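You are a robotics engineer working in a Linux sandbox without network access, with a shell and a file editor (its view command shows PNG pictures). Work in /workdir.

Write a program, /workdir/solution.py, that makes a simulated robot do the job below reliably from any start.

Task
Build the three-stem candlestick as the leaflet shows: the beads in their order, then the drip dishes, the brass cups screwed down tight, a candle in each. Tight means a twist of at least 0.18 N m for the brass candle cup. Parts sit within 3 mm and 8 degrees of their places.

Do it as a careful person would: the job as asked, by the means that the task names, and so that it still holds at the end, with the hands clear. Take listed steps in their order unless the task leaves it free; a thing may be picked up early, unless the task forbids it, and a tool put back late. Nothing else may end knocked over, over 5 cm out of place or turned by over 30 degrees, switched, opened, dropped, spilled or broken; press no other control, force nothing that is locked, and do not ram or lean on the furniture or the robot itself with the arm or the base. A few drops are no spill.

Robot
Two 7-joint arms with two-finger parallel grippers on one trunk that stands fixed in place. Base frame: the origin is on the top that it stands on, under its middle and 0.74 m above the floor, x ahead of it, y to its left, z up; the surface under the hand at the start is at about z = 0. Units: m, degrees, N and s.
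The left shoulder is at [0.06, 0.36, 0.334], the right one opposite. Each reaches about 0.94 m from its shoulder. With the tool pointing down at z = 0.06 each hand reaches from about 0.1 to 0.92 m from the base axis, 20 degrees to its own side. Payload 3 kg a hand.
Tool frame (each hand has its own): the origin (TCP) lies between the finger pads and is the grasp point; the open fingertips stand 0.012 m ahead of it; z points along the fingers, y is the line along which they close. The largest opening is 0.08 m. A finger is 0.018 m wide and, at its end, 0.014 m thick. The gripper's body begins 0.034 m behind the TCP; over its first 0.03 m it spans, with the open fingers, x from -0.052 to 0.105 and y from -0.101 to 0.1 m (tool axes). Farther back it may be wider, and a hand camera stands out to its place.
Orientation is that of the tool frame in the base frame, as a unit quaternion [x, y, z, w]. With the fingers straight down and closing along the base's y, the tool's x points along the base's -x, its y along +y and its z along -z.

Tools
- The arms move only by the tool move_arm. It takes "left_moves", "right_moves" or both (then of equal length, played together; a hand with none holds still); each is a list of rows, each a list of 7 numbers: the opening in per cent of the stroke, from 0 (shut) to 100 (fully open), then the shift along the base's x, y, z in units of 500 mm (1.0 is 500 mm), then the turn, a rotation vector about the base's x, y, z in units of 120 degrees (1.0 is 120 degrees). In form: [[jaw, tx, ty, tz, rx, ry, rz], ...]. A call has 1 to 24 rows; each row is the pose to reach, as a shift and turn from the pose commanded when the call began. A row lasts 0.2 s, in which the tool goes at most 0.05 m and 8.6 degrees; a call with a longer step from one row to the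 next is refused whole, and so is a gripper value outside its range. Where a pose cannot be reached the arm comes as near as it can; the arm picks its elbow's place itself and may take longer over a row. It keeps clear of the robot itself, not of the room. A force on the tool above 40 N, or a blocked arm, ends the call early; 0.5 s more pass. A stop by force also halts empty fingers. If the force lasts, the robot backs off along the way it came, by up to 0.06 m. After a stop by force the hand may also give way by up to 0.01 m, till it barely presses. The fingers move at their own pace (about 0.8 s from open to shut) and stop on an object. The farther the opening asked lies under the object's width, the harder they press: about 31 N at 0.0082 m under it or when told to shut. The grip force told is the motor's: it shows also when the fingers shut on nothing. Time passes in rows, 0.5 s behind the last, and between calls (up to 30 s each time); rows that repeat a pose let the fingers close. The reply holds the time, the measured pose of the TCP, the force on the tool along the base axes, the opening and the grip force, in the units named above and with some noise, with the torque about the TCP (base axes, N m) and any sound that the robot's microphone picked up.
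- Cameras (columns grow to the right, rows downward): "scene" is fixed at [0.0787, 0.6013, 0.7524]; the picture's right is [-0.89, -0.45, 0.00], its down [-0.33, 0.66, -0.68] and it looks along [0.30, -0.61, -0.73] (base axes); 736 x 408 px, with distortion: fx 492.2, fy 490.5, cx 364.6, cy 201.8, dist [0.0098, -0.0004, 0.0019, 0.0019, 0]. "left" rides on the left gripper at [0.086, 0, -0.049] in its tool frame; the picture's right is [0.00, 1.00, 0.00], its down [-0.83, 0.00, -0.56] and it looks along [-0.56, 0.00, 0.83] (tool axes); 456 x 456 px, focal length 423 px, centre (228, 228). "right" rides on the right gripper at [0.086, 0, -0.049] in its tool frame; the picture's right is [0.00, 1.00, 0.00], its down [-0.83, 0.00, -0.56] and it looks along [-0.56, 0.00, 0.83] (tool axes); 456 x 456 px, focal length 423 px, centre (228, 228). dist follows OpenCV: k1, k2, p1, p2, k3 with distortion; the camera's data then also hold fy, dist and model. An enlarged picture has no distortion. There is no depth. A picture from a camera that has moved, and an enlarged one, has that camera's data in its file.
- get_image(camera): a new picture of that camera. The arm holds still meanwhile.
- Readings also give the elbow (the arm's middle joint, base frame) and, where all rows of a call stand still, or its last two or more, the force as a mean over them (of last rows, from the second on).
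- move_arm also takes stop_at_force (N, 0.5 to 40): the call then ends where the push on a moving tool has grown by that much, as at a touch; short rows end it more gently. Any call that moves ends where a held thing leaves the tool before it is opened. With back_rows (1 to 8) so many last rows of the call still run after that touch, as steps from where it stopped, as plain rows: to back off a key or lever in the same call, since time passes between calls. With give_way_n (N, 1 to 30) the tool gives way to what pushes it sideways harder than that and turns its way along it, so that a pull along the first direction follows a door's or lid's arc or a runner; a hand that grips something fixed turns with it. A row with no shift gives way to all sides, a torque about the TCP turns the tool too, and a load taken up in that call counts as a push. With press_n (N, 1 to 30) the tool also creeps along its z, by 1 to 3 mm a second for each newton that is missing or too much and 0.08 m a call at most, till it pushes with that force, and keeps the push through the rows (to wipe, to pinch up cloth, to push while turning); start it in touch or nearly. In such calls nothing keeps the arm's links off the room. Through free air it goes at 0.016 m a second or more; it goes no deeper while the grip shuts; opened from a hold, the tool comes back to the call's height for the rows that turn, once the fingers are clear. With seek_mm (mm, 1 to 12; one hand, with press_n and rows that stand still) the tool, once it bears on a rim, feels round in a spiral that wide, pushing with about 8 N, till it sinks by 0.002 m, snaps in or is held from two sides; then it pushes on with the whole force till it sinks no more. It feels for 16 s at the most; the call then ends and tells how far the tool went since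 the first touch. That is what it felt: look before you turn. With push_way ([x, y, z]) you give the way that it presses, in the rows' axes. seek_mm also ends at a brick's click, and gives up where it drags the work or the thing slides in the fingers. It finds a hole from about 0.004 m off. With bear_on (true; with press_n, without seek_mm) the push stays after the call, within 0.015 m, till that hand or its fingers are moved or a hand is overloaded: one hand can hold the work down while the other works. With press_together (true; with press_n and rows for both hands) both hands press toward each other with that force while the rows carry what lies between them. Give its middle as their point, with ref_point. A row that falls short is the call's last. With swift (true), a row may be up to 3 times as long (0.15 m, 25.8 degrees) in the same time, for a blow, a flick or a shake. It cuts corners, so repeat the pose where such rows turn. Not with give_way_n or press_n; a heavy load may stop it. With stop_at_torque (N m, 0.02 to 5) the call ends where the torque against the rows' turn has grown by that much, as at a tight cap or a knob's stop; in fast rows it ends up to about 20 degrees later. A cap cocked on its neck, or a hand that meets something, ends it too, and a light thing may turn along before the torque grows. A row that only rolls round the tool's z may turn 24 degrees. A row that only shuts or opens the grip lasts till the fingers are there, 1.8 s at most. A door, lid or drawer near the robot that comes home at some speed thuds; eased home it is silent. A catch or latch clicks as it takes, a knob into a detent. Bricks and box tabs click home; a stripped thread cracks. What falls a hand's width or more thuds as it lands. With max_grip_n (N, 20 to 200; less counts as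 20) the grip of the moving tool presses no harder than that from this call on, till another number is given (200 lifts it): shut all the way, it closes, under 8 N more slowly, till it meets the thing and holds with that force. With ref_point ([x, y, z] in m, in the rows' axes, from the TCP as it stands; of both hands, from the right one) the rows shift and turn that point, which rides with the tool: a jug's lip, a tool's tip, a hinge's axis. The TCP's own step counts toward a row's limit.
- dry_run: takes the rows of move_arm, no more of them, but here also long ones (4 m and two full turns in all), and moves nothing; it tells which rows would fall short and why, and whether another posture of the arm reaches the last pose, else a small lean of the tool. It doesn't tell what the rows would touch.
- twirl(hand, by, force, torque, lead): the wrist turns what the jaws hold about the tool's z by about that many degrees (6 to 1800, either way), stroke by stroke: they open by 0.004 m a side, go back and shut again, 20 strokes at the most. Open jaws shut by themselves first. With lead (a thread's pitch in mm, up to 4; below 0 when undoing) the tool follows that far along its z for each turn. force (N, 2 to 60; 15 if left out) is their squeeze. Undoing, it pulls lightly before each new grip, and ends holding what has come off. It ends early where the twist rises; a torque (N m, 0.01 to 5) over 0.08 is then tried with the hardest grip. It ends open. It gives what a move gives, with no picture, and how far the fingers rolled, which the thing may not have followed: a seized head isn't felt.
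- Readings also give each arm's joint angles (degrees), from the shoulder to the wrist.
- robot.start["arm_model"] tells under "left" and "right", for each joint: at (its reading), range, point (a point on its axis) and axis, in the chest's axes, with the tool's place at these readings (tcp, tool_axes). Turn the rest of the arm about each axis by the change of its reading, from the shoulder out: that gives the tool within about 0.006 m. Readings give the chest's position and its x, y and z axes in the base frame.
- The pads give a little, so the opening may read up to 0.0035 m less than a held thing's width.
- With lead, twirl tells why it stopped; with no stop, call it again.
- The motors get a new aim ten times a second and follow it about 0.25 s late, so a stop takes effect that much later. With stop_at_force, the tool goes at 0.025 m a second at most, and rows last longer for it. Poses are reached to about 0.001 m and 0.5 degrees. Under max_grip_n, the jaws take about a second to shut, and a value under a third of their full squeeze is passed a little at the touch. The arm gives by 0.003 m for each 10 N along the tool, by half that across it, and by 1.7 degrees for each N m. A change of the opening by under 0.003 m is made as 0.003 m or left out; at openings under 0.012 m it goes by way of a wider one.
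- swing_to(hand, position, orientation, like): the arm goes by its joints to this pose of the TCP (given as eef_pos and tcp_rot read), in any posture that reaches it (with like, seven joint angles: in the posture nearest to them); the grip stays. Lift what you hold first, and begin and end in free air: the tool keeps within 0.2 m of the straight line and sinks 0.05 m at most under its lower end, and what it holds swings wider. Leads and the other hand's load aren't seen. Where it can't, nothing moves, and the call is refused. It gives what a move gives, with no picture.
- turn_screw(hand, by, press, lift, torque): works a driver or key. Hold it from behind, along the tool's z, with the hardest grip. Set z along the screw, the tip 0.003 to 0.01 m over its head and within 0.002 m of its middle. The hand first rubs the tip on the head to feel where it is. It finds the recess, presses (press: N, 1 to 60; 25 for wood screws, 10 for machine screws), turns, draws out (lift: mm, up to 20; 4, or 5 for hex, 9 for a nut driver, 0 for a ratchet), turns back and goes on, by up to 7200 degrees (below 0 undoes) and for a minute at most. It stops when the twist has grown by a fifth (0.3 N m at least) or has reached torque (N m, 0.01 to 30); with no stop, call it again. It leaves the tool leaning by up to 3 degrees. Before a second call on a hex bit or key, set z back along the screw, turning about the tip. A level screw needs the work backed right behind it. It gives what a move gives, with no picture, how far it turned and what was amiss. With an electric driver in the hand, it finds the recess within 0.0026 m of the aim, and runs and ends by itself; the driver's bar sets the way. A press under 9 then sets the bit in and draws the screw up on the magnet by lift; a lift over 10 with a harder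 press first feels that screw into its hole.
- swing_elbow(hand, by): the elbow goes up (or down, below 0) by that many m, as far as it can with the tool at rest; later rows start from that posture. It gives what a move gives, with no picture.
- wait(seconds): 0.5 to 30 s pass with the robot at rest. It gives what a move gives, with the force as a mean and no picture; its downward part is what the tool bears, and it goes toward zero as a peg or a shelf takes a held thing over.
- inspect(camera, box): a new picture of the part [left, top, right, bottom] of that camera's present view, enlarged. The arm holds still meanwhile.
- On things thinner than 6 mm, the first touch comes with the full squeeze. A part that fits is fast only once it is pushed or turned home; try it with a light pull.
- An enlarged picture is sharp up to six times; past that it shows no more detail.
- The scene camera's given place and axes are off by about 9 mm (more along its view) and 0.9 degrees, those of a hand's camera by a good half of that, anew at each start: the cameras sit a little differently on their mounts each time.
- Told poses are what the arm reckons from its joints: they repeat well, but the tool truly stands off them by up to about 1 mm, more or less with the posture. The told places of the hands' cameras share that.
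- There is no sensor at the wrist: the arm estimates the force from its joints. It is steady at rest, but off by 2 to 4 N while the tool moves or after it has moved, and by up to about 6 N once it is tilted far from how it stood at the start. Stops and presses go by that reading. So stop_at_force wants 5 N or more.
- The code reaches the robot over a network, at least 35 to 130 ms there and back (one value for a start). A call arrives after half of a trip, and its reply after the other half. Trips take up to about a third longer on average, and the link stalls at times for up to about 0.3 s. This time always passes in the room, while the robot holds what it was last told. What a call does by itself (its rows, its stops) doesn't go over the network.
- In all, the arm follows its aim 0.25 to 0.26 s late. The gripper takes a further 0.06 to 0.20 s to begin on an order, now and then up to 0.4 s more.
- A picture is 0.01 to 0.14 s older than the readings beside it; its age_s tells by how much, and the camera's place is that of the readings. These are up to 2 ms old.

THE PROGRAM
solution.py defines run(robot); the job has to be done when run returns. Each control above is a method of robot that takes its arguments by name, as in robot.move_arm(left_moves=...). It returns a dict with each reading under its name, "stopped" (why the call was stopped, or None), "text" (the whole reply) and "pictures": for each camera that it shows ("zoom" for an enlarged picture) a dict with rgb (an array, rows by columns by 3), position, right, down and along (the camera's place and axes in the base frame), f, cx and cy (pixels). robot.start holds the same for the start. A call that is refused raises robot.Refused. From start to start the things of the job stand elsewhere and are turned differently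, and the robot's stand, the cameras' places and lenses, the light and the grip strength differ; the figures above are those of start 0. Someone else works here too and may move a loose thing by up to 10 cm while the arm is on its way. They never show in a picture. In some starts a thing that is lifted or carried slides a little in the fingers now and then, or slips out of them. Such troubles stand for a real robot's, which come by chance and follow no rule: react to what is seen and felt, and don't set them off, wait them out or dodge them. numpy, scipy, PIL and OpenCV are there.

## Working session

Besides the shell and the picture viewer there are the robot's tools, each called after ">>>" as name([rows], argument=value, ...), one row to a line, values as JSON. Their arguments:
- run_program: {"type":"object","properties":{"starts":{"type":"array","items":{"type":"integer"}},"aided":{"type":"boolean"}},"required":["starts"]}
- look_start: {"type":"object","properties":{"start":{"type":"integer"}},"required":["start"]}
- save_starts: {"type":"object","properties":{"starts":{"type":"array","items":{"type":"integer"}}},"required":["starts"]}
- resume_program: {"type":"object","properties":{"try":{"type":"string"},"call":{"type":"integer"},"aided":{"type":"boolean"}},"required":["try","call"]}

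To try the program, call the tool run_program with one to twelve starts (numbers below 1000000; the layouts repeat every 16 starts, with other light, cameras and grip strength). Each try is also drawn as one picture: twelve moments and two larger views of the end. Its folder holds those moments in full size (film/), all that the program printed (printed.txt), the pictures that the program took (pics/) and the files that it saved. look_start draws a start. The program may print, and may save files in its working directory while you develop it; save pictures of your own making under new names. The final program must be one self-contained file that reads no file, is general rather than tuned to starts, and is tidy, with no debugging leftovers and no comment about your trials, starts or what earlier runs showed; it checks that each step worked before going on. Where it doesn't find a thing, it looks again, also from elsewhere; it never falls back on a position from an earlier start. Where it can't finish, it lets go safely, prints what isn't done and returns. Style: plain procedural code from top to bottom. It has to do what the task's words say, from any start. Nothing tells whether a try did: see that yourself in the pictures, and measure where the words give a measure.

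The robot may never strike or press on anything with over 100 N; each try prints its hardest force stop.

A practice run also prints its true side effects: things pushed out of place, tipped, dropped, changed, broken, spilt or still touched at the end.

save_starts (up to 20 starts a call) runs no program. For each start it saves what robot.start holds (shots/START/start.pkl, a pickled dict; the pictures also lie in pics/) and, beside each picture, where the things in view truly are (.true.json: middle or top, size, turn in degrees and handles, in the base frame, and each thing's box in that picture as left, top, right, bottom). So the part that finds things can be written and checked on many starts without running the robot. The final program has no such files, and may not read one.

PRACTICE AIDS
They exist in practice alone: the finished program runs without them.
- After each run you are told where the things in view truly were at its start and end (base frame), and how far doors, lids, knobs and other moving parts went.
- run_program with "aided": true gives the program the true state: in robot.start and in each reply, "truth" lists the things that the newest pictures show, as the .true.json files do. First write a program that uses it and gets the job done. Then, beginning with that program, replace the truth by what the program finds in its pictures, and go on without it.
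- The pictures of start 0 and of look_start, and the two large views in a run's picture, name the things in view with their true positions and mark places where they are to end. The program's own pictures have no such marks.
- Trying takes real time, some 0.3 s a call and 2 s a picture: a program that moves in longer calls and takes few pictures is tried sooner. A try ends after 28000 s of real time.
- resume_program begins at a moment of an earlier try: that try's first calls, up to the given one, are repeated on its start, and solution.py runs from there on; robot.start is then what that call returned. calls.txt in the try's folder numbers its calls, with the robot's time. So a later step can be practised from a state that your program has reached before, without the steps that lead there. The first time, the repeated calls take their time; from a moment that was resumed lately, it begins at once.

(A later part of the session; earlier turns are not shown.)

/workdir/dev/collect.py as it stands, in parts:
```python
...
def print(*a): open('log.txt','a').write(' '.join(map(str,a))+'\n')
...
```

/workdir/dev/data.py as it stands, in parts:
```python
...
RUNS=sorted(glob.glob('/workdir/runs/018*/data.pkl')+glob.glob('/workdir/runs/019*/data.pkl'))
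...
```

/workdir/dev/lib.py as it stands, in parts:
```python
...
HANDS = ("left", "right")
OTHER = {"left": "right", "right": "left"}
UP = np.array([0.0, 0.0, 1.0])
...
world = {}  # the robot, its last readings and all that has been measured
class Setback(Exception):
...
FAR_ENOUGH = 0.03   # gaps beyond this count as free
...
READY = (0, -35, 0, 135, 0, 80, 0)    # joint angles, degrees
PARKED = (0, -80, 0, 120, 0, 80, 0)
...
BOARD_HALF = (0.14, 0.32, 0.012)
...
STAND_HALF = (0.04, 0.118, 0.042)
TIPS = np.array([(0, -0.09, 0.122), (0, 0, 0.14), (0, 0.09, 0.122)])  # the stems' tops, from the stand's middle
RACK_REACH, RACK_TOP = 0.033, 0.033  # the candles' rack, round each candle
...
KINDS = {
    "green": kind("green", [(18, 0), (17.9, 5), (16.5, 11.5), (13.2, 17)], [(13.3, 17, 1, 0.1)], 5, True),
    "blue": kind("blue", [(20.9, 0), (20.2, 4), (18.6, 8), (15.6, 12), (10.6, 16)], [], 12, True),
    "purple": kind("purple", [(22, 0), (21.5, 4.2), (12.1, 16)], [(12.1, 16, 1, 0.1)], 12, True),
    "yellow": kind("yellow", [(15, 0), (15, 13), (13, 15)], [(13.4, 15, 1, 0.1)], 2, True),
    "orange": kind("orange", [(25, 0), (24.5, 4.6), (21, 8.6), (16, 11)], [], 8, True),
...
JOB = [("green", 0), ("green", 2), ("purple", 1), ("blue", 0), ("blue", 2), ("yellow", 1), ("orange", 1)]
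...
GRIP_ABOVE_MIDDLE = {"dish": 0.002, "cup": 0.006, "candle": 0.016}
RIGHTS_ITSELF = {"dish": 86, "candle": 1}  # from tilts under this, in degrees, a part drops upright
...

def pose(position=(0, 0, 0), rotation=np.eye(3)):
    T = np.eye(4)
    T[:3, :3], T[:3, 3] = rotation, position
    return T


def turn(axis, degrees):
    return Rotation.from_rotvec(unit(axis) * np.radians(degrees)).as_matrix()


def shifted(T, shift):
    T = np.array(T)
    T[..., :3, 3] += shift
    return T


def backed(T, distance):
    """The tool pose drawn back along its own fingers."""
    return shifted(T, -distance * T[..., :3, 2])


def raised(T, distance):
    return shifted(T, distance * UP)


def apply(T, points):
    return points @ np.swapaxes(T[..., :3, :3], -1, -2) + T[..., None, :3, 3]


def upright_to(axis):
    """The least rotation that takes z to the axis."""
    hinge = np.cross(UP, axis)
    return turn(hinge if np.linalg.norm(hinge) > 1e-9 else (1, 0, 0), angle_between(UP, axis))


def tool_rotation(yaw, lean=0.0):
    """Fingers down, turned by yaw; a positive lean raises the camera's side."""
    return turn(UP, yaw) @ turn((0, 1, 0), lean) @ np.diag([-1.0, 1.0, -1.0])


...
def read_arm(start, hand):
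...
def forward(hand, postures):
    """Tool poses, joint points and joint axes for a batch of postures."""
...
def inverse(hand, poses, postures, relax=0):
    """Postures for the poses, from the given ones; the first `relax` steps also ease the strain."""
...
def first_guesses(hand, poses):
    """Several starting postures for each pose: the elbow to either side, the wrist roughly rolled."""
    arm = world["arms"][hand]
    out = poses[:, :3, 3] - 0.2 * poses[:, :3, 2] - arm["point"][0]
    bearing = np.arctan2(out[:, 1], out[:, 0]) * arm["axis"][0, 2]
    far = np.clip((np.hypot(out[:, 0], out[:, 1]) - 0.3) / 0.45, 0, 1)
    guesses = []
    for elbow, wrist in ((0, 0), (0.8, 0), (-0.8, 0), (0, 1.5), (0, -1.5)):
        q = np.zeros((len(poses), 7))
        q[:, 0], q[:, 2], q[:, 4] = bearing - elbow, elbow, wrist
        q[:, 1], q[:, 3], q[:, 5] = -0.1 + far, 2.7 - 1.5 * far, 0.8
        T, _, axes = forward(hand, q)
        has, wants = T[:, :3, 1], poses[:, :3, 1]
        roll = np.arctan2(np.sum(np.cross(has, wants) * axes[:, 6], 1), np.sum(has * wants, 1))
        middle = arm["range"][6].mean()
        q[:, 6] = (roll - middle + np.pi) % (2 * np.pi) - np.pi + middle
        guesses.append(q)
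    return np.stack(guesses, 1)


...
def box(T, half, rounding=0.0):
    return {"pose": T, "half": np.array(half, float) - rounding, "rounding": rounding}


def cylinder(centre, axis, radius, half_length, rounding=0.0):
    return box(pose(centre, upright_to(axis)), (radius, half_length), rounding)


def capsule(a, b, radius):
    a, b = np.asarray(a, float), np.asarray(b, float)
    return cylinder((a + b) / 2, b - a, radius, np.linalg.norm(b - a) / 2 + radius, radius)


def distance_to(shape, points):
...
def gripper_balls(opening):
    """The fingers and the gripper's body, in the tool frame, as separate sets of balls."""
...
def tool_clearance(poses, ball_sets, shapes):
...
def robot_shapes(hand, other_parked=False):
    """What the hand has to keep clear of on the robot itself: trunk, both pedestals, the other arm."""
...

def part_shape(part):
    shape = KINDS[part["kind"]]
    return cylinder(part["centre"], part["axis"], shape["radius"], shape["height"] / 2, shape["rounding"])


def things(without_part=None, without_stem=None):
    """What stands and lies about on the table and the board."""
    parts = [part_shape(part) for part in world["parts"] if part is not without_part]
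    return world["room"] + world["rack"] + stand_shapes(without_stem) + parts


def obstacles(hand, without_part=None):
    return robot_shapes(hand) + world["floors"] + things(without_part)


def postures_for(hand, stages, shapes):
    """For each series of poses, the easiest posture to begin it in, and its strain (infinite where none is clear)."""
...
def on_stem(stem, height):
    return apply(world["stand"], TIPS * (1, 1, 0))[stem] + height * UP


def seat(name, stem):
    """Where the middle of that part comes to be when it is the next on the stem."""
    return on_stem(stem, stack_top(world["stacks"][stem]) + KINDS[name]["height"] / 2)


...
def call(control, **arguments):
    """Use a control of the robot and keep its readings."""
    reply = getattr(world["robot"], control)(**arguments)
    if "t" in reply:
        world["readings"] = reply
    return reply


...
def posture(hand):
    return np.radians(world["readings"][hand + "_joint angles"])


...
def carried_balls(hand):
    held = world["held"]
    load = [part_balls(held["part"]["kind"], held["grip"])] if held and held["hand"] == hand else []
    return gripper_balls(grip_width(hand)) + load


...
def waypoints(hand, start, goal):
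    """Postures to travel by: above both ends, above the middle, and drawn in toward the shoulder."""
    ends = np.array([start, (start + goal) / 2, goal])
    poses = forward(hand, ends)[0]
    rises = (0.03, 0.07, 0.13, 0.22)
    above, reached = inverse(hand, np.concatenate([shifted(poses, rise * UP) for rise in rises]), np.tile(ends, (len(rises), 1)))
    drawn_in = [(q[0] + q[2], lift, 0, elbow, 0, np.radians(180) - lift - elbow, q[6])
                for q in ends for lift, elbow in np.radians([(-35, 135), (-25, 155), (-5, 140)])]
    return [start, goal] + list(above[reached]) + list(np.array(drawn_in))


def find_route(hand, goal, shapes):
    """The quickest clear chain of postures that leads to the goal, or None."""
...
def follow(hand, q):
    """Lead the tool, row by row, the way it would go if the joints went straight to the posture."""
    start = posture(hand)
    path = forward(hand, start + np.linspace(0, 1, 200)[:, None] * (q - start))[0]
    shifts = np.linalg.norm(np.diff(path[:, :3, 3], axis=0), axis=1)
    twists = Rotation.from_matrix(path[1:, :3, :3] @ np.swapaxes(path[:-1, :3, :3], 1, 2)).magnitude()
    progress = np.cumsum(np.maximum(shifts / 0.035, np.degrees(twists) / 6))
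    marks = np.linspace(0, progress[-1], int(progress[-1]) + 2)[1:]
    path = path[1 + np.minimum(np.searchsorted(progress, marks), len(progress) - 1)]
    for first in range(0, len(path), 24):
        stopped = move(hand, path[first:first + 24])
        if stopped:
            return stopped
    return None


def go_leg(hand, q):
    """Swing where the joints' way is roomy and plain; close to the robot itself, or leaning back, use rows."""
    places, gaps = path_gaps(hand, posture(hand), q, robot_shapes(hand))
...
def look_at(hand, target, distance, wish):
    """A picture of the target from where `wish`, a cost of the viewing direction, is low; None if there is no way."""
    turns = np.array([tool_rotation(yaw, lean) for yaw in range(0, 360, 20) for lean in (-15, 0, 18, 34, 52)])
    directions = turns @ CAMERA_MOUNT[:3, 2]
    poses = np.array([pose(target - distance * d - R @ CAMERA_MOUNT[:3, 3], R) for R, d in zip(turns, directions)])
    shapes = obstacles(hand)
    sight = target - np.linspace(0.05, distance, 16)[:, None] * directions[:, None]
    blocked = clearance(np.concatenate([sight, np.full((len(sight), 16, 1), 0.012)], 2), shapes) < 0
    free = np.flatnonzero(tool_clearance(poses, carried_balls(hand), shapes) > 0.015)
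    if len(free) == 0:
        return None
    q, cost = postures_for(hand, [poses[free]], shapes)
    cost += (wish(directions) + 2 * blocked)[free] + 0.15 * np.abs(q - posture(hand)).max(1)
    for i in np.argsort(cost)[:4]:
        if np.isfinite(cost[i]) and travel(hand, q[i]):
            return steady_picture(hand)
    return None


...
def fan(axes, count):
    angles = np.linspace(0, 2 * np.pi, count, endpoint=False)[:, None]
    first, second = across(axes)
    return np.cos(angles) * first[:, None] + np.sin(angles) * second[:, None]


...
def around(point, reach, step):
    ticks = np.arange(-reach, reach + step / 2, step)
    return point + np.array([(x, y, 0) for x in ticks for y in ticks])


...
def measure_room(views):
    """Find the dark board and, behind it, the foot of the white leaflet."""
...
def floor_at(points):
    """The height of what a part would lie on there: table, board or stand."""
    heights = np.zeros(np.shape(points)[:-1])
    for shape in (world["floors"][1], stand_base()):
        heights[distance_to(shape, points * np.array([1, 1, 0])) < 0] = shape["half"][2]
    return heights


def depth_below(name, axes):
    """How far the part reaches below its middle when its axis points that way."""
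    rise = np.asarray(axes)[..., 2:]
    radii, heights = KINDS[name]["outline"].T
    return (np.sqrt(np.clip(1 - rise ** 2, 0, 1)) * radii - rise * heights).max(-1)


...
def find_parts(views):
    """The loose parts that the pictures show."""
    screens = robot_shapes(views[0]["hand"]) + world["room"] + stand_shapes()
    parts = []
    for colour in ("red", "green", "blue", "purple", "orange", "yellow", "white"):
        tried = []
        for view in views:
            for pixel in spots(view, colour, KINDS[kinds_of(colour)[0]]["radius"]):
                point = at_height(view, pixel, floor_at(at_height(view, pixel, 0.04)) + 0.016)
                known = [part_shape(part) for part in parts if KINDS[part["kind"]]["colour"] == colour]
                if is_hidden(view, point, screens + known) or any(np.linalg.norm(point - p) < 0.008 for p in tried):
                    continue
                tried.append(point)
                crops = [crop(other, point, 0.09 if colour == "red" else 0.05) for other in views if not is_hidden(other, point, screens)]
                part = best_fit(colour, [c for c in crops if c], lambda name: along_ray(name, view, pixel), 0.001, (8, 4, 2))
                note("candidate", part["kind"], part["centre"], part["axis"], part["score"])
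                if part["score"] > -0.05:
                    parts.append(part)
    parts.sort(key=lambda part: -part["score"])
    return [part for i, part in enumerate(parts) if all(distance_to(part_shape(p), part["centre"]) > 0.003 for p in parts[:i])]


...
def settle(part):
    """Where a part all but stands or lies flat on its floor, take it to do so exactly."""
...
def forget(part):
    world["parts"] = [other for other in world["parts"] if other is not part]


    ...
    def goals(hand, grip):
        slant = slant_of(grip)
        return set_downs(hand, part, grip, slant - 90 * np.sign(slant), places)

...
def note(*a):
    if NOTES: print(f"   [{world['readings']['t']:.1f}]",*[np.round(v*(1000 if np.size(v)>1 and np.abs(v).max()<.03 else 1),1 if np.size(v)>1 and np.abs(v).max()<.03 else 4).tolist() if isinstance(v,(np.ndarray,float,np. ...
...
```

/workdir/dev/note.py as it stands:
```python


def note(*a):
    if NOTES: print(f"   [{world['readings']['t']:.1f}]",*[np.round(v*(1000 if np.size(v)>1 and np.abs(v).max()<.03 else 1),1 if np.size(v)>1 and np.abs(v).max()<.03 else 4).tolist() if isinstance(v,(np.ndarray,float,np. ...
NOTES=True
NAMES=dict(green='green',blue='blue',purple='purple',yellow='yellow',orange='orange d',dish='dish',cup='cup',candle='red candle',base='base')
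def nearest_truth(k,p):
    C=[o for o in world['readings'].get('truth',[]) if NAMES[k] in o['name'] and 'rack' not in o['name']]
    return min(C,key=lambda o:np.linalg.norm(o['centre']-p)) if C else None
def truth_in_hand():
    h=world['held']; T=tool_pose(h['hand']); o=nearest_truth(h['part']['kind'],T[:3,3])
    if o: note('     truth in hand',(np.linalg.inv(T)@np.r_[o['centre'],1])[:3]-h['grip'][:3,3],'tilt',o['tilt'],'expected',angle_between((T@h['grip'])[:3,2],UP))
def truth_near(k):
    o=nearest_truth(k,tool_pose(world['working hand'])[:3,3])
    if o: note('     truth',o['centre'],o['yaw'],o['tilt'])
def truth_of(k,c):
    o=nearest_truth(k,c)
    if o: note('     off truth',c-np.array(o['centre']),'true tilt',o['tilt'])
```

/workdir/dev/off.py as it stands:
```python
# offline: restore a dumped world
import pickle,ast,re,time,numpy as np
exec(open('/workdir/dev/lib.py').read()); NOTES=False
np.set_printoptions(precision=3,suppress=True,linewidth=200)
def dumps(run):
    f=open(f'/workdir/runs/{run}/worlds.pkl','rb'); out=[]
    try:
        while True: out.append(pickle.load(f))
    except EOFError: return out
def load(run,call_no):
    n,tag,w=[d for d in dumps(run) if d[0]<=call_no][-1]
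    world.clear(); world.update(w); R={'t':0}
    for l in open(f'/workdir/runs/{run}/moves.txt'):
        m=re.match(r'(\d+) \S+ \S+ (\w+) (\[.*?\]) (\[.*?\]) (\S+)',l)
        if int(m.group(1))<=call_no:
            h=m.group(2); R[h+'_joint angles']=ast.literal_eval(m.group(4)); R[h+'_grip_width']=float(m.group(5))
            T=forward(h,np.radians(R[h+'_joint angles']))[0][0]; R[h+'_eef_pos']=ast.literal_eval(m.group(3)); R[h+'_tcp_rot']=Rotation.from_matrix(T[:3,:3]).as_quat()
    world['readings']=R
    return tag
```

```bash
cd /workdir && cp -r src dev/src_v2 && python3 - <<'EOF'
import re
def sub(f,a,b,n=1):
    s=open(f).read(); assert s.count(a)>=1,(f,a); 
    if n==1: assert s.count(a)==1,(f,a,s.count(a))
    open(f,'w').write(s.replace(a,b))
sub('src/c_geom.py','''def pose(position''','''def bearing(direction):
    return np.degrees(np.arctan2(direction[1], direction[0]))


def pose(position''')
sub('src/c_geom.py','''    bearing = np.arctan2(out[:, 1], out[:, 0]) * arm["axis"][0, 2]''','''    toward = np.radians(bearing(out.T)) * arm["axis"][0, 2]''')
sub('src/c_geom.py','''bearing - elbow, elbow, wrist''','''toward - elbow, elbow, wrist''')
sub('src/d_coll.py','''def part_shape(part):''','''def is_allowed(poses, ball_sets):
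    """Whether the gripper is off the floors, and out of the zones about the pedestals that the robot bars it from."""
    shoulders = [arm["point"][0] for arm in world["arms"].values()]
    zones = [capsule(shoulder * (1, 1, 0), shoulder, 0.098) for shoulder in shoulders]
    return np.minimum(tool_clearance(poses, ball_sets, world["floors"]), tool_clearance(poses, ball_sets[:3], zones)) > 0


def part_shape(part):''')
sub('src/f_view.py','''    free = np.flatnonzero(tool_clearance(poses, carried_balls(hand), shapes) > 0.015)''',
'''    free = np.flatnonzero((tool_clearance(poses, carried_balls(hand), shapes) > 0.015) & is_allowed(poses, carried_balls(hand)))''')
sub('src/i_parts.py','''                note("candidate", part["kind"], part["centre"], part["axis"], part["score"])
''','')
sub('src/e_move.py','''    """Postures to travel by: above both ends, above the middle, and drawn in toward the shoulder."""
    ends = np.array([start, (start + goal) / 2, goal])
    poses = forward(hand, ends)[0]
    rises = (0.03, 0.07, 0.13, 0.22)
    above, reached = inverse(hand, np.concatenate([shifted(poses, rise * UP) for rise in rises]), np.tile(ends, (len(rises), 1)))
''','''    """Postures to travel by: above and behind both ends and the middle, and drawn in toward the shoulder."""
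    ends = np.array([start, (start + goal) / 2, goal])
    poses = forward(hand, ends)[0]
    offsets = [raised(poses, rise) for rise in (0.03, 0.07, 0.13, 0.22)] + [backed(poses, 0.08)]
    above, reached = inverse(hand, np.concatenate(offsets), np.tile(ends, (len(offsets), 1)))
''')
sub('src/e_move.py','''        if stopped:
            return stopped
    return None
''','''        if stopped:
            return stopped
    elbow_now, elbow_wanted = forward(hand, [posture(hand), q])[1][:, 3, 2]
    if elbow_wanted - elbow_now > 0.03:
        call("swing_elbow", hand=hand, by=elbow_wanted - elbow_now)
    return None
''')
EOF
cat > src/j_plan.py <<'EOF'


# ------------------------------------------------------------------ planning

APPROACH = 0.04     # the straight stretch before and after a grip
FIRST_TURN = 160    # degrees that a cup is turned before the fingers first let go of it
HOVER_GAP = 0.04    # between a held part and its stem while both are looked at


def grip_for(name, slant, above_middle=None, swivel=0):
    """The part's pose in the tool frame, such that it is upright when the tool leans by `slant`.

    With a swivel, the fingers take a lying part on the skew, or at 90 degrees by its ends.
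    """
    above_middle = GRIP_ABOVE_MIDDLE.get(name, 0) if above_middle is None else above_middle
    rotation = tool_rotation(0, -slant) @ turn((1, 0, 0), swivel)
    return pose(0.0045 * UP - above_middle * rotation[:, 2], rotation)


def slant_of(grip):
    return np.degrees(np.arctan2(grip[0, 2], -grip[2, 2]))


def lying_lean(grip):
    """The tool's lean at which the held part lies level."""
    return slant_of(grip) - np.copysign(90, slant_of(grip))


def open_width(name, grip):
    return 2 * depth_below(name, np.outer((1, -1), grip[1, 2] * UP)).max() + 0.012


def spun(centre, axis):
    """A round part's poses for all its turns about its axis; the first has its y level."""
    return np.array([pose(centre, upright_to(axis) @ turn(UP, bearing(axis) + spin)) for spin in range(0, 360, 10)])


def times_tried(hand, poses):
    """How often the hand has already made for each of the poses, or one much like it, in this step."""
    count = np.zeros(len(poses))
    for T in world["tried"][hand]:
        count += (np.linalg.norm((poses - T)[:, :3, 3], axis=1) < 0.02) & (np.abs(poses - T)[:, :3, :3].max((1, 2)) < 0.4)
    return count


def usable(hand, part, grip, poses, extra_cost=0.0, stem=None):
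    """Those tool poses that the open hand can go to and leave, as (cost, pose, posture), the best first."""
    shapes = robot_shapes(hand, other_parked=True) + things(part, stem)
    balls = gripper_balls(open_width(part["kind"], grip))
    keep = np.flatnonzero(poses[:, 2, 2] < -0.3)
    gaps = np.full(len(keep), FAR_ENOUGH)
    ways = [backed] + [raised] * (part["kind"] == "candle")
    for stage in [poses] + [way(poses, distance) for distance in (APPROACH / 2, APPROACH) for way in ways]:
        allowed = is_allowed(stage[keep], balls)
        keep, gaps = keep[allowed], np.minimum(gaps[allowed], tool_clearance(stage[keep[allowed]], balls, shapes))
        keep, gaps = keep[gaps > -0.002], gaps[gaps > -0.002]
    costs = (extra_cost + 4 * times_tried(hand, poses))[keep] + 4 * np.clip(1 - gaps / 0.015, 0, None) ** 2
    keep, costs = keep[np.argsort(costs)[:72]], np.sort(costs)[:72]
    if len(keep) == 0:
        return []
    q, strains = postures_for(hand, [way(poses[keep], APPROACH) for way in ways] + [poses[keep]], shapes + world["floors"])
    costs += strains
    return [(costs[i], poses[keep[i]], q[i]) for i in np.argsort(costs) if np.isfinite(costs[i])]


def dearer(options, extra_cost):
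    return [(cost + extra_cost, T, q) for cost, T, q in options]


def picks(hand, part, grip):
    axes = [part["axis"], -part["axis"]] if KINDS[part["kind"]]["either way"] else [part["axis"]]
    poses = np.concatenate([spun(part["centre"], axis) for axis in axes]) @ np.linalg.inv(grip)
    askew = np.abs(poses[:, 2, 1])
    return usable(hand, part, grip, poses[askew < 0.6], 3 * askew[askew < 0.6])


def release_height(name, stem, grip):
    """How high the part's middle is when it is let go: at its seat, or as low as the stem's tip lets the hand go."""
    return max(seat(name, stem)[2], TIPS[stem, 2] - 0.029 - grip[2, 3])


def roll_room(hand, q):
    """How many degrees the wrist can roll from that posture in the sense that screws a cup on."""
    arm = world["arms"][hand]
    return np.degrees(np.max((arm["range"][6] - q[6]) * np.sign(arm["axis"][6] @ arm["tool"][:3, 2])))


def mountings(hand, part, grip, stem):
    poses = spun(on_stem(stem, release_height(part["kind"], stem, grip)), UP) @ np.linalg.inv(grip)
    options = usable(hand, part, grip, poses, abs(slant_of(grip)) / 15, stem)
    if part["kind"] == "cup":
        options = [(cost + max(0, FIRST_TURN + 15 - roll_room(hand, q)) / 30, T, q) for cost, T, q in options]
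    return sorted(options, key=lambda option: option[0])


def free_spots(part, hands):
    """Roomy, level places within easy reach of one of these hands, as (place, bearing for the part's axis, cost)."""
    grid = apply(world["floors"][1]["pose"], around(np.zeros(3), BOARD_HALF[1], 0.02))
    grid = grid[(grid[:, 0] > 0.12) & (grid[:, 0] < 0.5)]
    radius = KINDS[part["kind"]]["radius"]
    floors = floor_at(grid[:, None] + (radius + 0.018) * fan(UP[None], 8))
    spans = np.array([np.linalg.norm((grid - world["arms"][hand]["point"][0])[:, :2], axis=1) for hand in hands])
    level = (np.ptp(floors, axis=1) == 0) & (floors[:, 0] < STAND_HALF[2]) & ((spans > 0.33) & (spans < 0.78)).any(0)
    grid = grid[level] + floors[level, :1] * UP
    shapes = robot_shapes(hands[0], other_parked=True) + things(part)
    room = np.min([distance_to(shape, grid + 0.025 * UP) for shape in shapes], 0).clip(max=0.09)
    places = []
    for i in np.argsort(0.02 * np.abs(grid[:, 1]) - room):
        if room[i] > radius + 0.015 and all(np.linalg.norm(grid[i] - p) > 0.055 for p, _ in places):
            places.append((grid[i], 20 * (0.09 - room[i])))
    return [(place, heading, cost) for place, cost in places[:14] for heading in range(0, 360, 20)]


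def set_downs(hand, part, grip, lean, spots):
    """The ways to bring the held part down on one of the spots with the tool at that lean."""
    axis = tool_rotation(0, lean) @ grip[:3, 2]
    poses = [pose(place + depth_below(part["kind"], axis) * UP, tool_rotation(heading - bearing(axis), lean)) for place, heading, _ in spots]
    return spots and usable(hand, part, grip, poses @ pose(-grip[:3, 3]), np.array([cost for _, _, cost in spots]))


def stand_ups(hand, part, grip, spots):
    """The ways to set the held part down upright, or so nearly so that it drops flat by itself."""
    slant = slant_of(grip)
    for lean in sorted(range(-40, 65, 5), key=lambda lean: abs(lean - slant)):
        options = abs(lean - slant) < RIGHTS_ITSELF.get(part["kind"], 16) and set_downs(hand, part, grip, lean, spots)
        if options:
            return dearer(options, abs(lean - slant) / 8)
    return []


def handy_lies(part, spots):
    """The spots from which the part, if it lay there, could be stood up, with what that would cost."""
    lies = []
    for hand in HANDS:
        for grip in (grip_for(part["kind"], 60), grip_for(part["kind"], -40)):
            ends = stand_ups(hand, part, grip, spots)
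            for cost, T, _ in ends and set_downs(hand, part, grip, lying_lean(grip), spots)[:40]:
                centre, axis = (T @ grip)[:3, 3], (T @ grip)[:3, 2]
                lies.append((centre - depth_below(part["kind"], axis) * UP, bearing(axis), cost + ends[0][0]))
    return lies


def cheapest(part, grips, goals):
    """The best plan to take the part with one of the grips and bring it to one of `goals(hand, grip)`."""
    starts = []
    for hand in HANDS:
        for grip in grips:
            skew = abs(grip[1, 2] * np.hypot(grip[0, 2], grip[2, 2]))
            extra_cost = 0.7 * (hand != world["working hand"]) + abs(slant_of(grip)) / 90 + 4 * skew
            starts.append((hand, grip, dearer(picks(hand, part, grip), extra_cost)))
    best = None
    for hand, grip, options in sorted((start for start in starts if start[2]), key=lambda start: start[2][0][0]):
        ends = (best is None or options[0][0] + best["end cost"] / 2 < best["cost"]) and goals(hand, grip)
        if ends and (best is None or options[0][0] + ends[0][0] < best["cost"]):
            best = {"cost": options[0][0] + ends[0][0], "end cost": ends[0][0], "hand": hand, "grip": grip, "picks": options, "goals": ends}
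    return best


def plan_mounting(part, stem):
    slants = (0, 20, -20, 40, 55, -45, 70) if part["kind"] == "candle" else (0,)
    plan = cheapest(part, [grip_for(part["kind"], slant) for slant in slants], lambda hand, grip: mountings(hand, part, grip, stem))
    return plan and {**plan, "stem": stem}


def plan_standing(part, spots):
    slants = (0, 20, -20, 35, -35, -42, -48, 45, 52, 60, 70) + (90, -90) * (part["kind"] == "dish")
    return cheapest(part, [grip_for(part["kind"], slant) for slant in slants], lambda hand, grip: stand_ups(hand, part, grip, spots))


def plan_laying(part, spots):
    """Lay the part on its side where it is easy to stand up from."""
    name = part["kind"]
    holds = [(0.007, 0), (-0.007, 0)] if name == "cup" else [(0, 0)]
    if abs(part["axis"][2]) < 0.5 and name != "candle":
        holds += [(0, swivel) for swivel in (25, -25, 50, -50, 70, -70, 89)]
    grips = [grip_for(name, side * slant, *hold) for slant in (45, 60, 75, 90, 105, 120, 130, 140) for side in (1, -1) for hold in holds]
    lies = handy_lies(part, spots)
    return cheapest(part, grips, lambda hand, grip: set_downs(hand, part, grip, lying_lean(grip), lies))


def plan_for(part, stem):
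    """What to do next with the part: mount it if that can be done, else stand it up, else lay it somewhere better."""
    mounting = part["sure"] and plan_mounting(part, stem)
    if mounting and mounting["cost"] < 6:
        return mounting
    spots = free_spots(part, [hand for hand in HANDS if mountings(hand, part, grip_for(part["kind"], 0), stem)] or HANDS)
    standing = (part["sure"] or part["axis"][2] > 0.9) and plan_standing(part, spots)
    if mounting and (not standing or mounting["cost"] < standing["cost"] + 2):
        return mounting
    if standing and standing["cost"] < 6:
        return standing
    return min((plan for plan in (standing, plan_laying(part, spots)) if plan), key=lambda plan: plan["cost"], default=None)
EOF
dev/build.sh dev/lib.py dev/note.py
cat > dev/t9.py <<'EOF'
# offline planning test on studied parts
from data import *
import time,sys
exec(open('dev/off.py').read())
np.set_printoptions(precision=2,suppress=True,linewidth=200)
cal=pickle.load(open('dev/cal.pkl','rb')); F=pickle.load(open('dev/fits.pkl','rb'))
S=pickle.load(open('shots/0/start.pkl','rb'))
def from_data(f):
    world.clear(); world.update({'readings':dict(S),'arms':{h:read_arm(S,h) for h in HANDS},'working hand':'left','floors':[box(pose((0,0,-.5)),(3,3,.5))],'rack':[],'held':None})
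    D=load_data(f); b=D['base']; world['mount error']=cal[D['name']]; world['stand']=pose(b); world['stacks']=[[],[],[]]
    measure_room([e for e in D['data'] if e['tag']=='survey' and e['hand']=='left'])
    P=world['parts']=[dict(kind=o['kind'],centre=o['c'],axis=o['a'] if o['tilt'] else UP,sure=True) for o in F if o['run']==D['name']]
    for p in P:
        if p['kind']=='cup' and p['centre'][0]<.05: p.update(centre=np.array([.044,.248,.014]),axis=np.array([0,1.,0]),sure=False)
    for p in P: settle(p)
    world['rack']=[cylinder(p['centre']*(1,1,0),UP,RACK_REACH,RACK_TOP) for p in P if p['kind']=='candle']
    return D['name']
def from_run(r):
    load(r,dumps(r)[0][0]); return r
import data; load_data=data.load
def sim():
    line=''
    for name,stem in JOB:
        world['tried']={h:[] for h in HANDS}
        C=sorted([p for p in world['parts'] if p['kind']==name],key=lambda p:np.linalg.norm(p['centre']-on_stem(stem,0)))
        if C:
            p=C[0]
            for k in range(4):
                t=time.time(); pl=plan_for(p,stem); t=time.time()-t
                if pl is None: print('   NO PLAN',name,p['centre'],p['axis']); break
                h=world['working hand']=pl['hand']
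                world['readings'].update({h+'_joint angles':READY,OTHER[h]+'_joint angles':PARKED,h+'_grip_width':open_width(name,pl['grip'])})
                way=[find_route(h,q,obstacles(h)) is not None for _,_,q in pl['picks'][:1]]
                if not any(way): print('   NO WAY',name,p['centre'])
                if 'stem' in pl: line+=f" {name[:3]}:{pl['hand'][0]}{round(slant_of(pl['grip'])) or ''}/{pl['cost']:.1f}"; break
                g=pl['goals'][0][1]@pl['grip']
                print('  ',name,p['centre'],p['axis'],pl['hand'],round(slant_of(pl['grip'])),'sw',round(np.degrees(np.arcsin(pl['grip'][1,2]))),round(pl['cost'],1),'pick',round(pl['picks'][0][0],1),'->',g[:3,3],g[:3,2],round(t,1),'s',flush=True)
                p.update(centre=g[:3,3],axis=g[:3,2],sure=True)
                if g[2,2]>.9: p.update(axis=UP,centre=g[:3,3]*(1,1,0)+UP*(floor_at(g[:3,3])+KINDS[name]['height']/2))
            forget(p)
        world['stacks'][stem].append(name)
    print('  ',line,flush=True)
if __name__=='__main__':
    jobs=[(from_data,f) for f in RUNS]+[(from_run,r) for r in ('033_start0','033_start3','033_start5')]
    for fn,a in jobs[int(sys.argv[1])::2]:
        print(fn(a)); sim()
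EOF
export OMP_NUM_THREADS=1 OPENBLAS_NUM_THREADS=1; (python3 dev/t9.py 0 > /tmp/t9a.txt 2>&1 & python3 dev/t9.py 1 > /tmp/t9b.txt 2>&1; wait); cat /tmp/t9a.txt /tmp/t9b.txt
```

```text
018_start13
   yellow [ 0.47 -0.28  0.01] [ 1.   -0.03  0.  ] left -48 sw 0 5.9 pick 3.8 -> [ 0.38 -0.28  0.03] [-0.22  0.    0.97] 1.5 s
   dish [0.16 0.01 0.02] [-0.56  0.    0.83] right -35 sw 0 2.2 pick 0.9 -> [0.38 0.22 0.02] [-0.16 -0.06  0.98] 3.1 s
   cup [0.09 0.11 0.01] [ 0.05 -1.   -0.  ] left -45 sw -89 1.0 pick 0.8 -> [0.4  0.28 0.03] [ 0.94 -0.34 -0.  ] 12.5 s
   cup [0.4  0.28 0.03] [ 0.94 -0.34 -0.  ] left 60 sw 0 0.7 pick 0.7 -> [0.4  0.28 0.03] [-0. -0.  1.] 1.1 s
   cup [0.27 0.27 0.03] [1.  0.1 0. ] left -42 sw 0 0.8 pick 0.5 -> [0.36 0.28 0.03] [-0.03  0.    1.  ] 1.5 s
   NO PLAN cup [0.04 0.25 0.01] [0. 1. 0.]
    gre:l/0.0 gre:l/0.4 pur:l/0.6 blu:l/1.0 blu:l/0.6 yel:l/0.1 ora:r/0.8 dis:r/0.2 dis:r/0.1 dis:l/1.2 cup:l/2.2 cup:l/2.7 can:l/0.1 can:l/0.1 can:l/0.1
019_start21
   yellow [ 0.53 -0.37  0.01] [1.   0.06 0.  ] right 70 sw 0 3.1 pick 1.6 -> [ 0.39 -0.33  0.03] [-0.09  0.15  0.98] 1.1 s
   NO WAY dish [ 0.19 -0.22  0.01]
   cup [0.23 0.22 0.03] [ 0.14 -0.99 -0.  ] left -42 sw 0 0.8 pick 0.6 -> [0.45 0.17 0.03] [-0.03 -0.01  1.  ] 1.4 s
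   cup [0.19 0.34 0.01] [-0.92 -0.38 -0.  ] left 140 sw 0 2.3 pick 1.9 -> [0.25 0.11 0.03] [-0.5  -0.87  0.  ] 7.4 s
   cup [0.25 0.11 0.03] [-0.5  -0.87  0.  ] left -42 sw 0 0.8 pick 0.6 -> [0.45 0.17 0.03] [-0.03 -0.01  1.  ] 1.4 s
    gre:l/0.1 gre:l/0.1 pur:l/0.2 blu:l/0.1 blu:l/0.1 yel:r/0.4 ora:r/0.1 dis:r/0.2 dis:l/2.7 dis:l/0.5 cup:l/2.6 cup:l/2.0 cup:l/2.0 can:l/0.1 can:l/0.1 can:l/0.1
019_start24
   green [ 0.52 -0.23  0.02] [ 0.96 -0.04  0.26] left -75 sw 0 3.8 pick 2.9 -> [0.25 0.01 0.03] [ 0.5   0.87 -0.  ] 8.7 s
   green [0.25 0.01 0.03] [ 0.5   0.87 -0.  ] left -42 sw 0 1.2 pick 0.5 -> [0.25 0.07 0.03] [0.03 0.02 1.  ] 1.5 s
   yellow [ 0.36 -0.4   0.03] [0. 0. 1.] right -20 sw 0 0.3 pick 0.3 -> [ 0.45 -0.37  0.03] [-0. -0.  1.] 2.3 s
   NO PLAN dish [ 0.19 -0.31  0.01] [-0.24  0.    0.97]
   cup [0.33 0.22 0.01] [ 0.64  0.77 -0.  ] left -42 sw 0 0.8 pick 0.6 -> [0.41 0.11 0.03] [-0.03  0.    1.  ] 1.4 s
    gre:l/0.3 gre:l/0.0 pur:l/0.1 blu:r/1.2 blu:r/0.1 yel:r/0.2 ora:r/0.1 dis:l/0.8 dis:l/0.1 cup:l/2.0 can:l/0.1 can:l/0.1 can:l-20/1.7
019_start27
   dish [0.21 0.04 0.02] [-0.6 -0.   0.8] left -20 sw 0 1.1 pick 0.5 -> [0.43 0.17 0.02] [-0.08 -0.03  1.  ] 2.0 s
   NO PLAN dish [ 0.18 -0.26  0.01] [0. 0. 1.]
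   cup [0.29 0.13 0.03] [ 0.77 -0.64  0.  ] left -75 sw 0 1.0 pick 1.0 -> [0.41 0.23 0.03] [ 1.  0. -0.] 12.5 s
   cup [0.41 0.23 0.03] [ 1.  0. -0.] left -42 sw 0 0.7 pick 0.5 -> [0.41 0.23 0.03] [-0.03  0.    1.  ] 1.3 s
   cup [0.26 0.18 0.03] [ 0.88 -0.47  0.  ] left -48 sw 0 1.6 pick 0.6 -> [0.41 0.17 0.03] [-0.13 -0.05  0.99] 1.6 s
   cup [0.16 0.27 0.01] [-0.29 -0.96 -0.  ] right 60 sw 25 3.1 pick 3.0 -> [0.37 0.17 0.03] [ 0.94  0.34 -0.  ] 7.0 s
   cup [0.37 0.17 0.03] [ 0.94  0.34 -0.  ] right -42 sw 0 1.0 pick 0.6 -> [0.43 0.17 0.03] [-0.03 -0.01  1.  ] 1.3 s
    gre:l/0.1 gre:l/0.1 pur:l/0.0 blu:l/1.4 blu:l/0.1 yel:l/0.7 ora:l/0.5 dis:l/0.1 dis:l/0.1 cup:l/2.1 cup:l/2.1 cup:r/2.0 can:l/0.8 can:l/0.1 can:l/0.1
033_start0
   dish [0.2  0.16 0.01] [-0.33 -0.01  0.94] right -20 sw 0 1.7 pick 1.0 -> [0.41 0.22 0.02] [-0.08 -0.03  1.  ] 2.7 s
   cup [0.29 0.16 0.03] [-0.44 -0.9   0.  ] right -75 sw -70 2.5 pick 2.4 -> [ 0.45 -0.28  0.03] [ 0.77 -0.64 -0.  ] 11.2 s
   cup [ 0.45 -0.28  0.03] [ 0.77 -0.64 -0.  ] right -35 sw 0 0.4 pick 0.4 -> [ 0.45 -0.28  0.03] [0. 0. 1.] 1.4 s
   cup [0.28 0.2  0.03] [-0.98 -0.19  0.  ] right -42 sw 0 1.9 pick 1.6 -> [ 0.41 -0.22  0.03] [-0.03  0.01  1.  ] 1.6 s
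   cup [0.19 0.29 0.01] [-0.52 -0.85  0.  ] right -105 sw 70 2.9 pick 2.8 -> [0.17 0.18 0.01] [ 0.17 -0.98  0.  ] 8.3 s
   cup [0.17 0.18 0.01] [ 0.17 -0.98  0.  ] right -42 sw 0 1.4 pick 1.1 -> [ 0.41 -0.22  0.03] [-0.03  0.01  1.  ] 1.5 s
    gre:l/0.1 gre:l/0.2 pur:l/0.2 blu:l/0.5 blu:l/0.1 yel:l/0.1 ora:l/0.5 dis:l/0.7 dis:l/0.2 dis:r/0.5 cup:r/2.1 cup:r/2.1 cup:r/2.1 can:l/0.8 can:l/0.1 can:l/0.1
033_start5
   yellow [ 0.53 -0.37  0.01] [1.   0.07 0.  ] right 70 sw 0 3.2 pick 1.6 -> [ 0.39 -0.33  0.03] [-0.09  0.15  0.98] 1.0 s
   NO WAY dish [ 0.19 -0.22  0.01]
   cup [0.23 0.22 0.03] [ 0.13 -0.99  0.  ] left -42 sw 0 0.8 pick 0.6 -> [0.45 0.17 0.03] [-0.03 -0.01  1.  ] 1.3 s
   cup [0.19 0.34 0.01] [-0.93 -0.37  0.  ] left 140 sw 0 2.2 pick 1.8 -> [0.29 0.15 0.03] [0.77 0.64 0.  ] 7.8 s
   cup [0.29 0.15 0.03] [0.77 0.64 0.  ] left -42 sw 0 0.9 pick 0.6 -> [0.45 0.17 0.03] [-0.03 -0.01  1.  ] 1.3 s
    gre:l/0.1 gre:l/0.1 pur:l/0.2 blu:l/0.1 blu:l/0.1 yel:r/0.4 ora:r/0.1 dis:r/0.2 dis:l/4.4 dis:l/0.5 cup:l/2.6 cup:l/2.0 cup:l/2.0 can:l/0.1 can:l/0.1 can:l/0.1
019_start18
   green [ 0.52 -0.03  0.02] [ 1.   -0.01  0.  ] left -90 sw 0 6.3 pick 4.5 -> [ 0.45 -0.22  0.03] [ 0.17 -0.98 -0.  ] 10.4 s
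   green [ 0.45 -0.22  0.03] [ 0.17 -0.98 -0.  ] right -42 sw 0 2.5 pick 1.4 -> [ 0.45 -0.22  0.03] [-0.03  0.01  1.  ] 2.4 s
   blue [0.53 0.16 0.02] [-0.91 -0.01  0.42] right 52 sw 0 2.5 pick 2.0 -> [0.45 0.22 0.03] [ 0.03 -0.01  1.  ] 1.4 s
   cup [0.31 0.15 0.03] [ 0.29 -0.96  0.  ] left -90 sw 0 1.9 pick 1.5 -> [0.37 0.22 0.03] [ 0.5   0.87 -0.  ] 14.3 s
   cup [0.37 0.22 0.03] [ 0.5   0.87 -0.  ] left -42 sw 0 0.8 pick 0.6 -> [0.43 0.22 0.03] [-0.03 -0.01  1.  ] 1.4 s
   cup [0.23 0.29 0.03] [-0.83 -0.56  0.  ] left -45 sw -89 1.4 pick 0.8 -> [0.39 0.22 0.03] [ 0.94  0.34 -0.  ] 12.7 s
   cup [0.39 0.22 0.03] [ 0.94  0.34 -0.  ] left -42 sw 0 0.9 pick 0.5 -> [0.45 0.22 0.03] [-0.03 -0.01  1.  ] 1.2 s
    gre:r/0.1 gre:r/0.1 pur:r/0.1 blu:r/0.1 blu:r/0.1 yel:r/0.2 ora:r/0.1 dis:r/0.1 dis:r/0.1 dis:l/1.2 cup:l/2.1 cup:l/2.1 cup:r/2.8 can:l/0.8 can:l/0.1 can:l/0.1
019_start23
   purple [0.46 0.16 0.02] [0.81 0.   0.58] left -48 sw 0 5.1 pick 4.1 -> [0.36 0.28 0.03] [-0.14  0.    0.99] 1.0 s
   cup [ 0.24 -0.01  0.03] [-1.    0.04 -0.  ] left 70 sw 0 3.5 pick 2.2 -> [0.36 0.28 0.03] [-0.16 -0.06  0.98] 1.1 s
   cup [0.24 0.28 0.03] [0.08 1.   0.  ] right -45 sw -89 0.9 pick 0.7 -> [0.2  0.26 0.03] [ 0.17 -0.98 -0.  ] 13.4 s
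   cup [0.2  0.26 0.03] [ 0.17 -0.98 -0.  ] right 60 sw 0 0.8 pick 0.8 -> [ 0.41 -0.28  0.03] [-0.  0.  1.] 1.2 s
   cup [0.09 0.2  0.01] [ 0.18 -0.98  0.  ] right 60 sw 0 1.2 pick 1.2 -> [ 0.41 -0.28  0.03] [-0.  0.  1.] 1.2 s
    gre:l/0.2 gre:l/0.2 pur:l/0.7 blu:l/0.1 blu:l/0.5 yel:l/0.1 dis:l/1.3 dis:l/0.4 dis:l/1.7 cup:r/2.8 cup:r/2.2 cup:r/2.2 can:l/0.8 can:l/0.1 can:l/0.1
019_start26
   blue [ 0.52 -0.11  0.02] [0.98 0.05 0.19] left -75 sw 0 3.4 pick 2.6 -> [ 0.13 -0.13  0.02] [ 0.5  -0.87 -0.  ] 9.1 s
   NO WAY blue [ 0.13 -0.13  0.02]
   blue [ 0.13 -0.13  0.02] [ 0.5  -0.87 -0.  ] left 60 sw 0 1.4 pick 0.7 -> [0.45 0.23 0.03] [-0. -0.  1.] 1.2 s
   cup [ 0.31 -0.1   0.03] [ 0.99 -0.14  0.  ] left -105 sw 0 1.6 pick 1.3 -> [0.45 0.21 0.03] [-1.  0.  0.] 8.2 s
   cup [0.45 0.21 0.03] [-1.  0.  0.] left -42 sw 0 1.4 pick 1.2 -> [0.39 0.23 0.03] [-0.03  0.    1.  ] 1.6 s
   cup [0.24 0.17 0.03] [-0.87  0.48  0.  ] left 70 sw 0 5.8 pick 4.5 -> [0.39 0.17 0.03] [-0.16 -0.06  0.98] 1.0 s
   cup [0.15 0.25 0.01] [0.02 1.   0.  ] right -105 sw 0 2.3 pick 2.0 -> [0.25 0.13 0.03] [-0.5  -0.87  0.  ] 7.8 s
   cup [0.25 0.13 0.03] [-0.5  -0.87  0.  ] left -42 sw 0 1.7 pick 1.3 -> [0.45 0.17 0.03] [-0.03 -0.01  1.  ] 1.6 s
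    gre:l/0.1 gre:l/0.1 pur:l/0.7 blu:l/0.1 blu:l/0.1 yel:r/0.8 ora:r/0.1 dis:l/0.9 dis:l/0.5 dis:l/0.5 cup:l/2.2 cup:l/2.1 cup:l/2.0 can:l/0.1 can:l/0.1 can:l/0.1
019_start30
   green [0.56 0.23 0.02] [0. 0. 1.] left 35 sw 0 0.7 pick 0.6 -> [ 0.45 -0.24  0.03] [-0. -0.  1.] 1.7 s
   yellow [ 0.52 -0.36  0.01] [ 1.   -0.04  0.  ] left -42 sw 0 1.8 pick 0.8 -> [0.45 0.2  0.03] [-0.09 -0.08  0.99] 1.5 s
   NO WAY cup [0.3  0.15 0.03]
   cup [0.3  0.15 0.03] [-0.22 -0.98  0.  ] left -45 sw -89 1.3 pick 1.2 -> [0.33 0.26 0.03] [-0.17 -0.98 -0.  ] 12.1 s
   NO WAY cup [0.33 0.26 0.03]
   cup [0.33 0.26 0.03] [-0.17 -0.98 -0.  ] left 60 sw 0 1.2 pick 1.1 -> [0.45 0.28 0.03] [-0. -0.  1.] 1.0 s
   cup [0.23 0.2  0.03] [-0.76  0.65  0.  ] left -60 sw -89 1.6 pick 1.2 -> [ 0.45 -0.22  0.03] [ 0.17 -0.98  0.  ] 16.7 s
   cup [ 0.45 -0.22  0.03] [ 0.17 -0.98  0.  ] right -42 sw 0 1.7 pick 1.5 -> [ 0.45 -0.22  0.03] [-0.03  0.01  1.  ] 1.8 s
   cup [0.24 0.31 0.03] [ 0.81  0.59 -0.  ] left -35 sw 0 1.2 pick 1.2 -> [0.37 0.22 0.03] [ 0. -0.  1.] 2.0 s
    gre:l/0.1 gre:l/0.1 pur:l/0.2 blu:l/0.1 blu:l/0.1 yel:l/0.1 ora:l/0.7 dis:l/0.1 dis:l/0.4 dis:l/0.6 cup:l/2.0 cup:r/2.0 cup:l/2.3 can:l/0.1 can:l/0.1 can:l/0.1
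033_start3
   green [ 0.53 -0.26  0.02] [-1.    0.02  0.  ] right -48 sw 0 3.9 pick 2.6 -> [ 0.45 -0.25  0.03] [-0.11  0.09  0.99] 1.3 s
   dish [ 0.2  -0.24  0.01] [-0.37 -0.01  0.93] left 35 sw 0 6.8 pick 5.5 -> [0.41 0.17 0.02] [-0.16 -0.06  0.98] 5.1 s
   cup [0.19 0.13 0.01] [0.94 0.33 0.  ] left -60 sw 0 1.2 pick 1.1 -> [ 0.25 -0.01  0.03] [-0.5  -0.87  0.  ] 8.3 s
   cup [ 0.25 -0.01  0.03] [-0.5  -0.87  0.  ] left -42 sw 0 0.8 pick 0.5 -> [0.45 0.23 0.03] [-0.03  0.    1.  ] 1.3 s
   cup [0.32 0.23 0.03] [-0.4  -0.92  0.  ] left -48 sw 0 1.9 pick 0.9 -> [0.41 0.17 0.03] [-0.13 -0.05  0.99] 1.2 s
   cup [0.37 0.31 0.01] [ 0.39 -0.92  0.  ] left 70 sw 0 2.4 pick 1.2 -> [0.35 0.17 0.03] [-0.16 -0.06  0.98] 1.3 s
    gre:r/0.2 gre:r/0.1 pur:r/0.1 blu:r/0.5 blu:r/0.1 yel:r/0.1 ora:r/0.1 dis:r/0.2 dis:r/0.1 dis:l/0.5 cup:l/2.0 cup:l/2.1 cup:l/2.3 can:l/0.1 can:l/0.1 can:l/0.1
```

```bash
cd /workdir && cat > dev/t18.py <<'EOF'
import sys; sys.path.insert(0,'dev'); sys.argv=['x']
exec(open('dev/t9.py').read().split("if __name__")[0])
def topview(centre,extra=None,name='a'):
    g=np.dstack(np.meshgrid(np.arange(.35,-.25,-.001)+centre[0]-.05,np.arange(.3,-.3,-.001)+centre[1],[0],indexing='ij')).reshape(-1,3)
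    img=np.full((len(g),3),255,np.uint8)
    S=robot_shapes('left',True)[:9]+world['floors'][1:]+things()
    for z,c in ((.005,(220,220,220)),(.02,(150,200,150)),(.04,(100,150,230)),(.08,(200,80,80)),(.2,(60,60,60))):
        d=np.min([distance_to(s,g+z*UP) for s in S],0); img[d<0]=c
    n=int(np.sqrt(len(g))); 
    img=img.reshape(600,-1,3).copy()
    for s in ((.06,.36),(.06,-.36)): cv2.circle(img,(int((centre[1]+.3-s[1])*1000),int((centre[0]+.3-s[0])*1000)),98,(0,0,255),1)
    cv2.circle(img,(300,300),3,(0,0,0),-1)
    return img
imgs=[]
for f,c in (('019_start24',(.19,-.31)),('019_start27',(.18,-.26)),('018_start13',(.044,.248))):
    from_data([r for r in RUNS if f in r][0]); imgs.append(topview(c))
    print([ (p['kind'],p['centre']) for p in world['parts'] if np.linalg.norm(p['centre'][:2]-c)<.2])
cv2.imwrite('view/a.png',np.hstack(imgs))
EOF
python3 dev/t18.py
```

```text
[('candle', array([ 0.28, -0.43,  0.05])), ('yellow', array([ 0.36, -0.4 ,  0.03])), ('candle', array([ 0.28, -0.38,  0.05])), ('candle', array([ 0.28, -0.33,  0.05])), ('dish', array([ 0.19, -0.31,  0.01])), ('dish', array([ 0.27, -0.24,  0.02])), ('dish', array([ 0.24, -0.15,  0.02]))]
[('yellow', array([ 0.32, -0.37,  0.03])), ('candle', array([ 0.28, -0.33,  0.05])), ('candle', array([ 0.28, -0.28,  0.05])), ('dish', array([ 0.18, -0.26,  0.01])), ('candle', array([ 0.28, -0.22,  0.05])), ('dish', array([ 0.23, -0.1 ,  0.02]))]
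[('cup', array([0.09, 0.11, 0.01])), ('cup', array([0.04, 0.25, 0.01]))]
```

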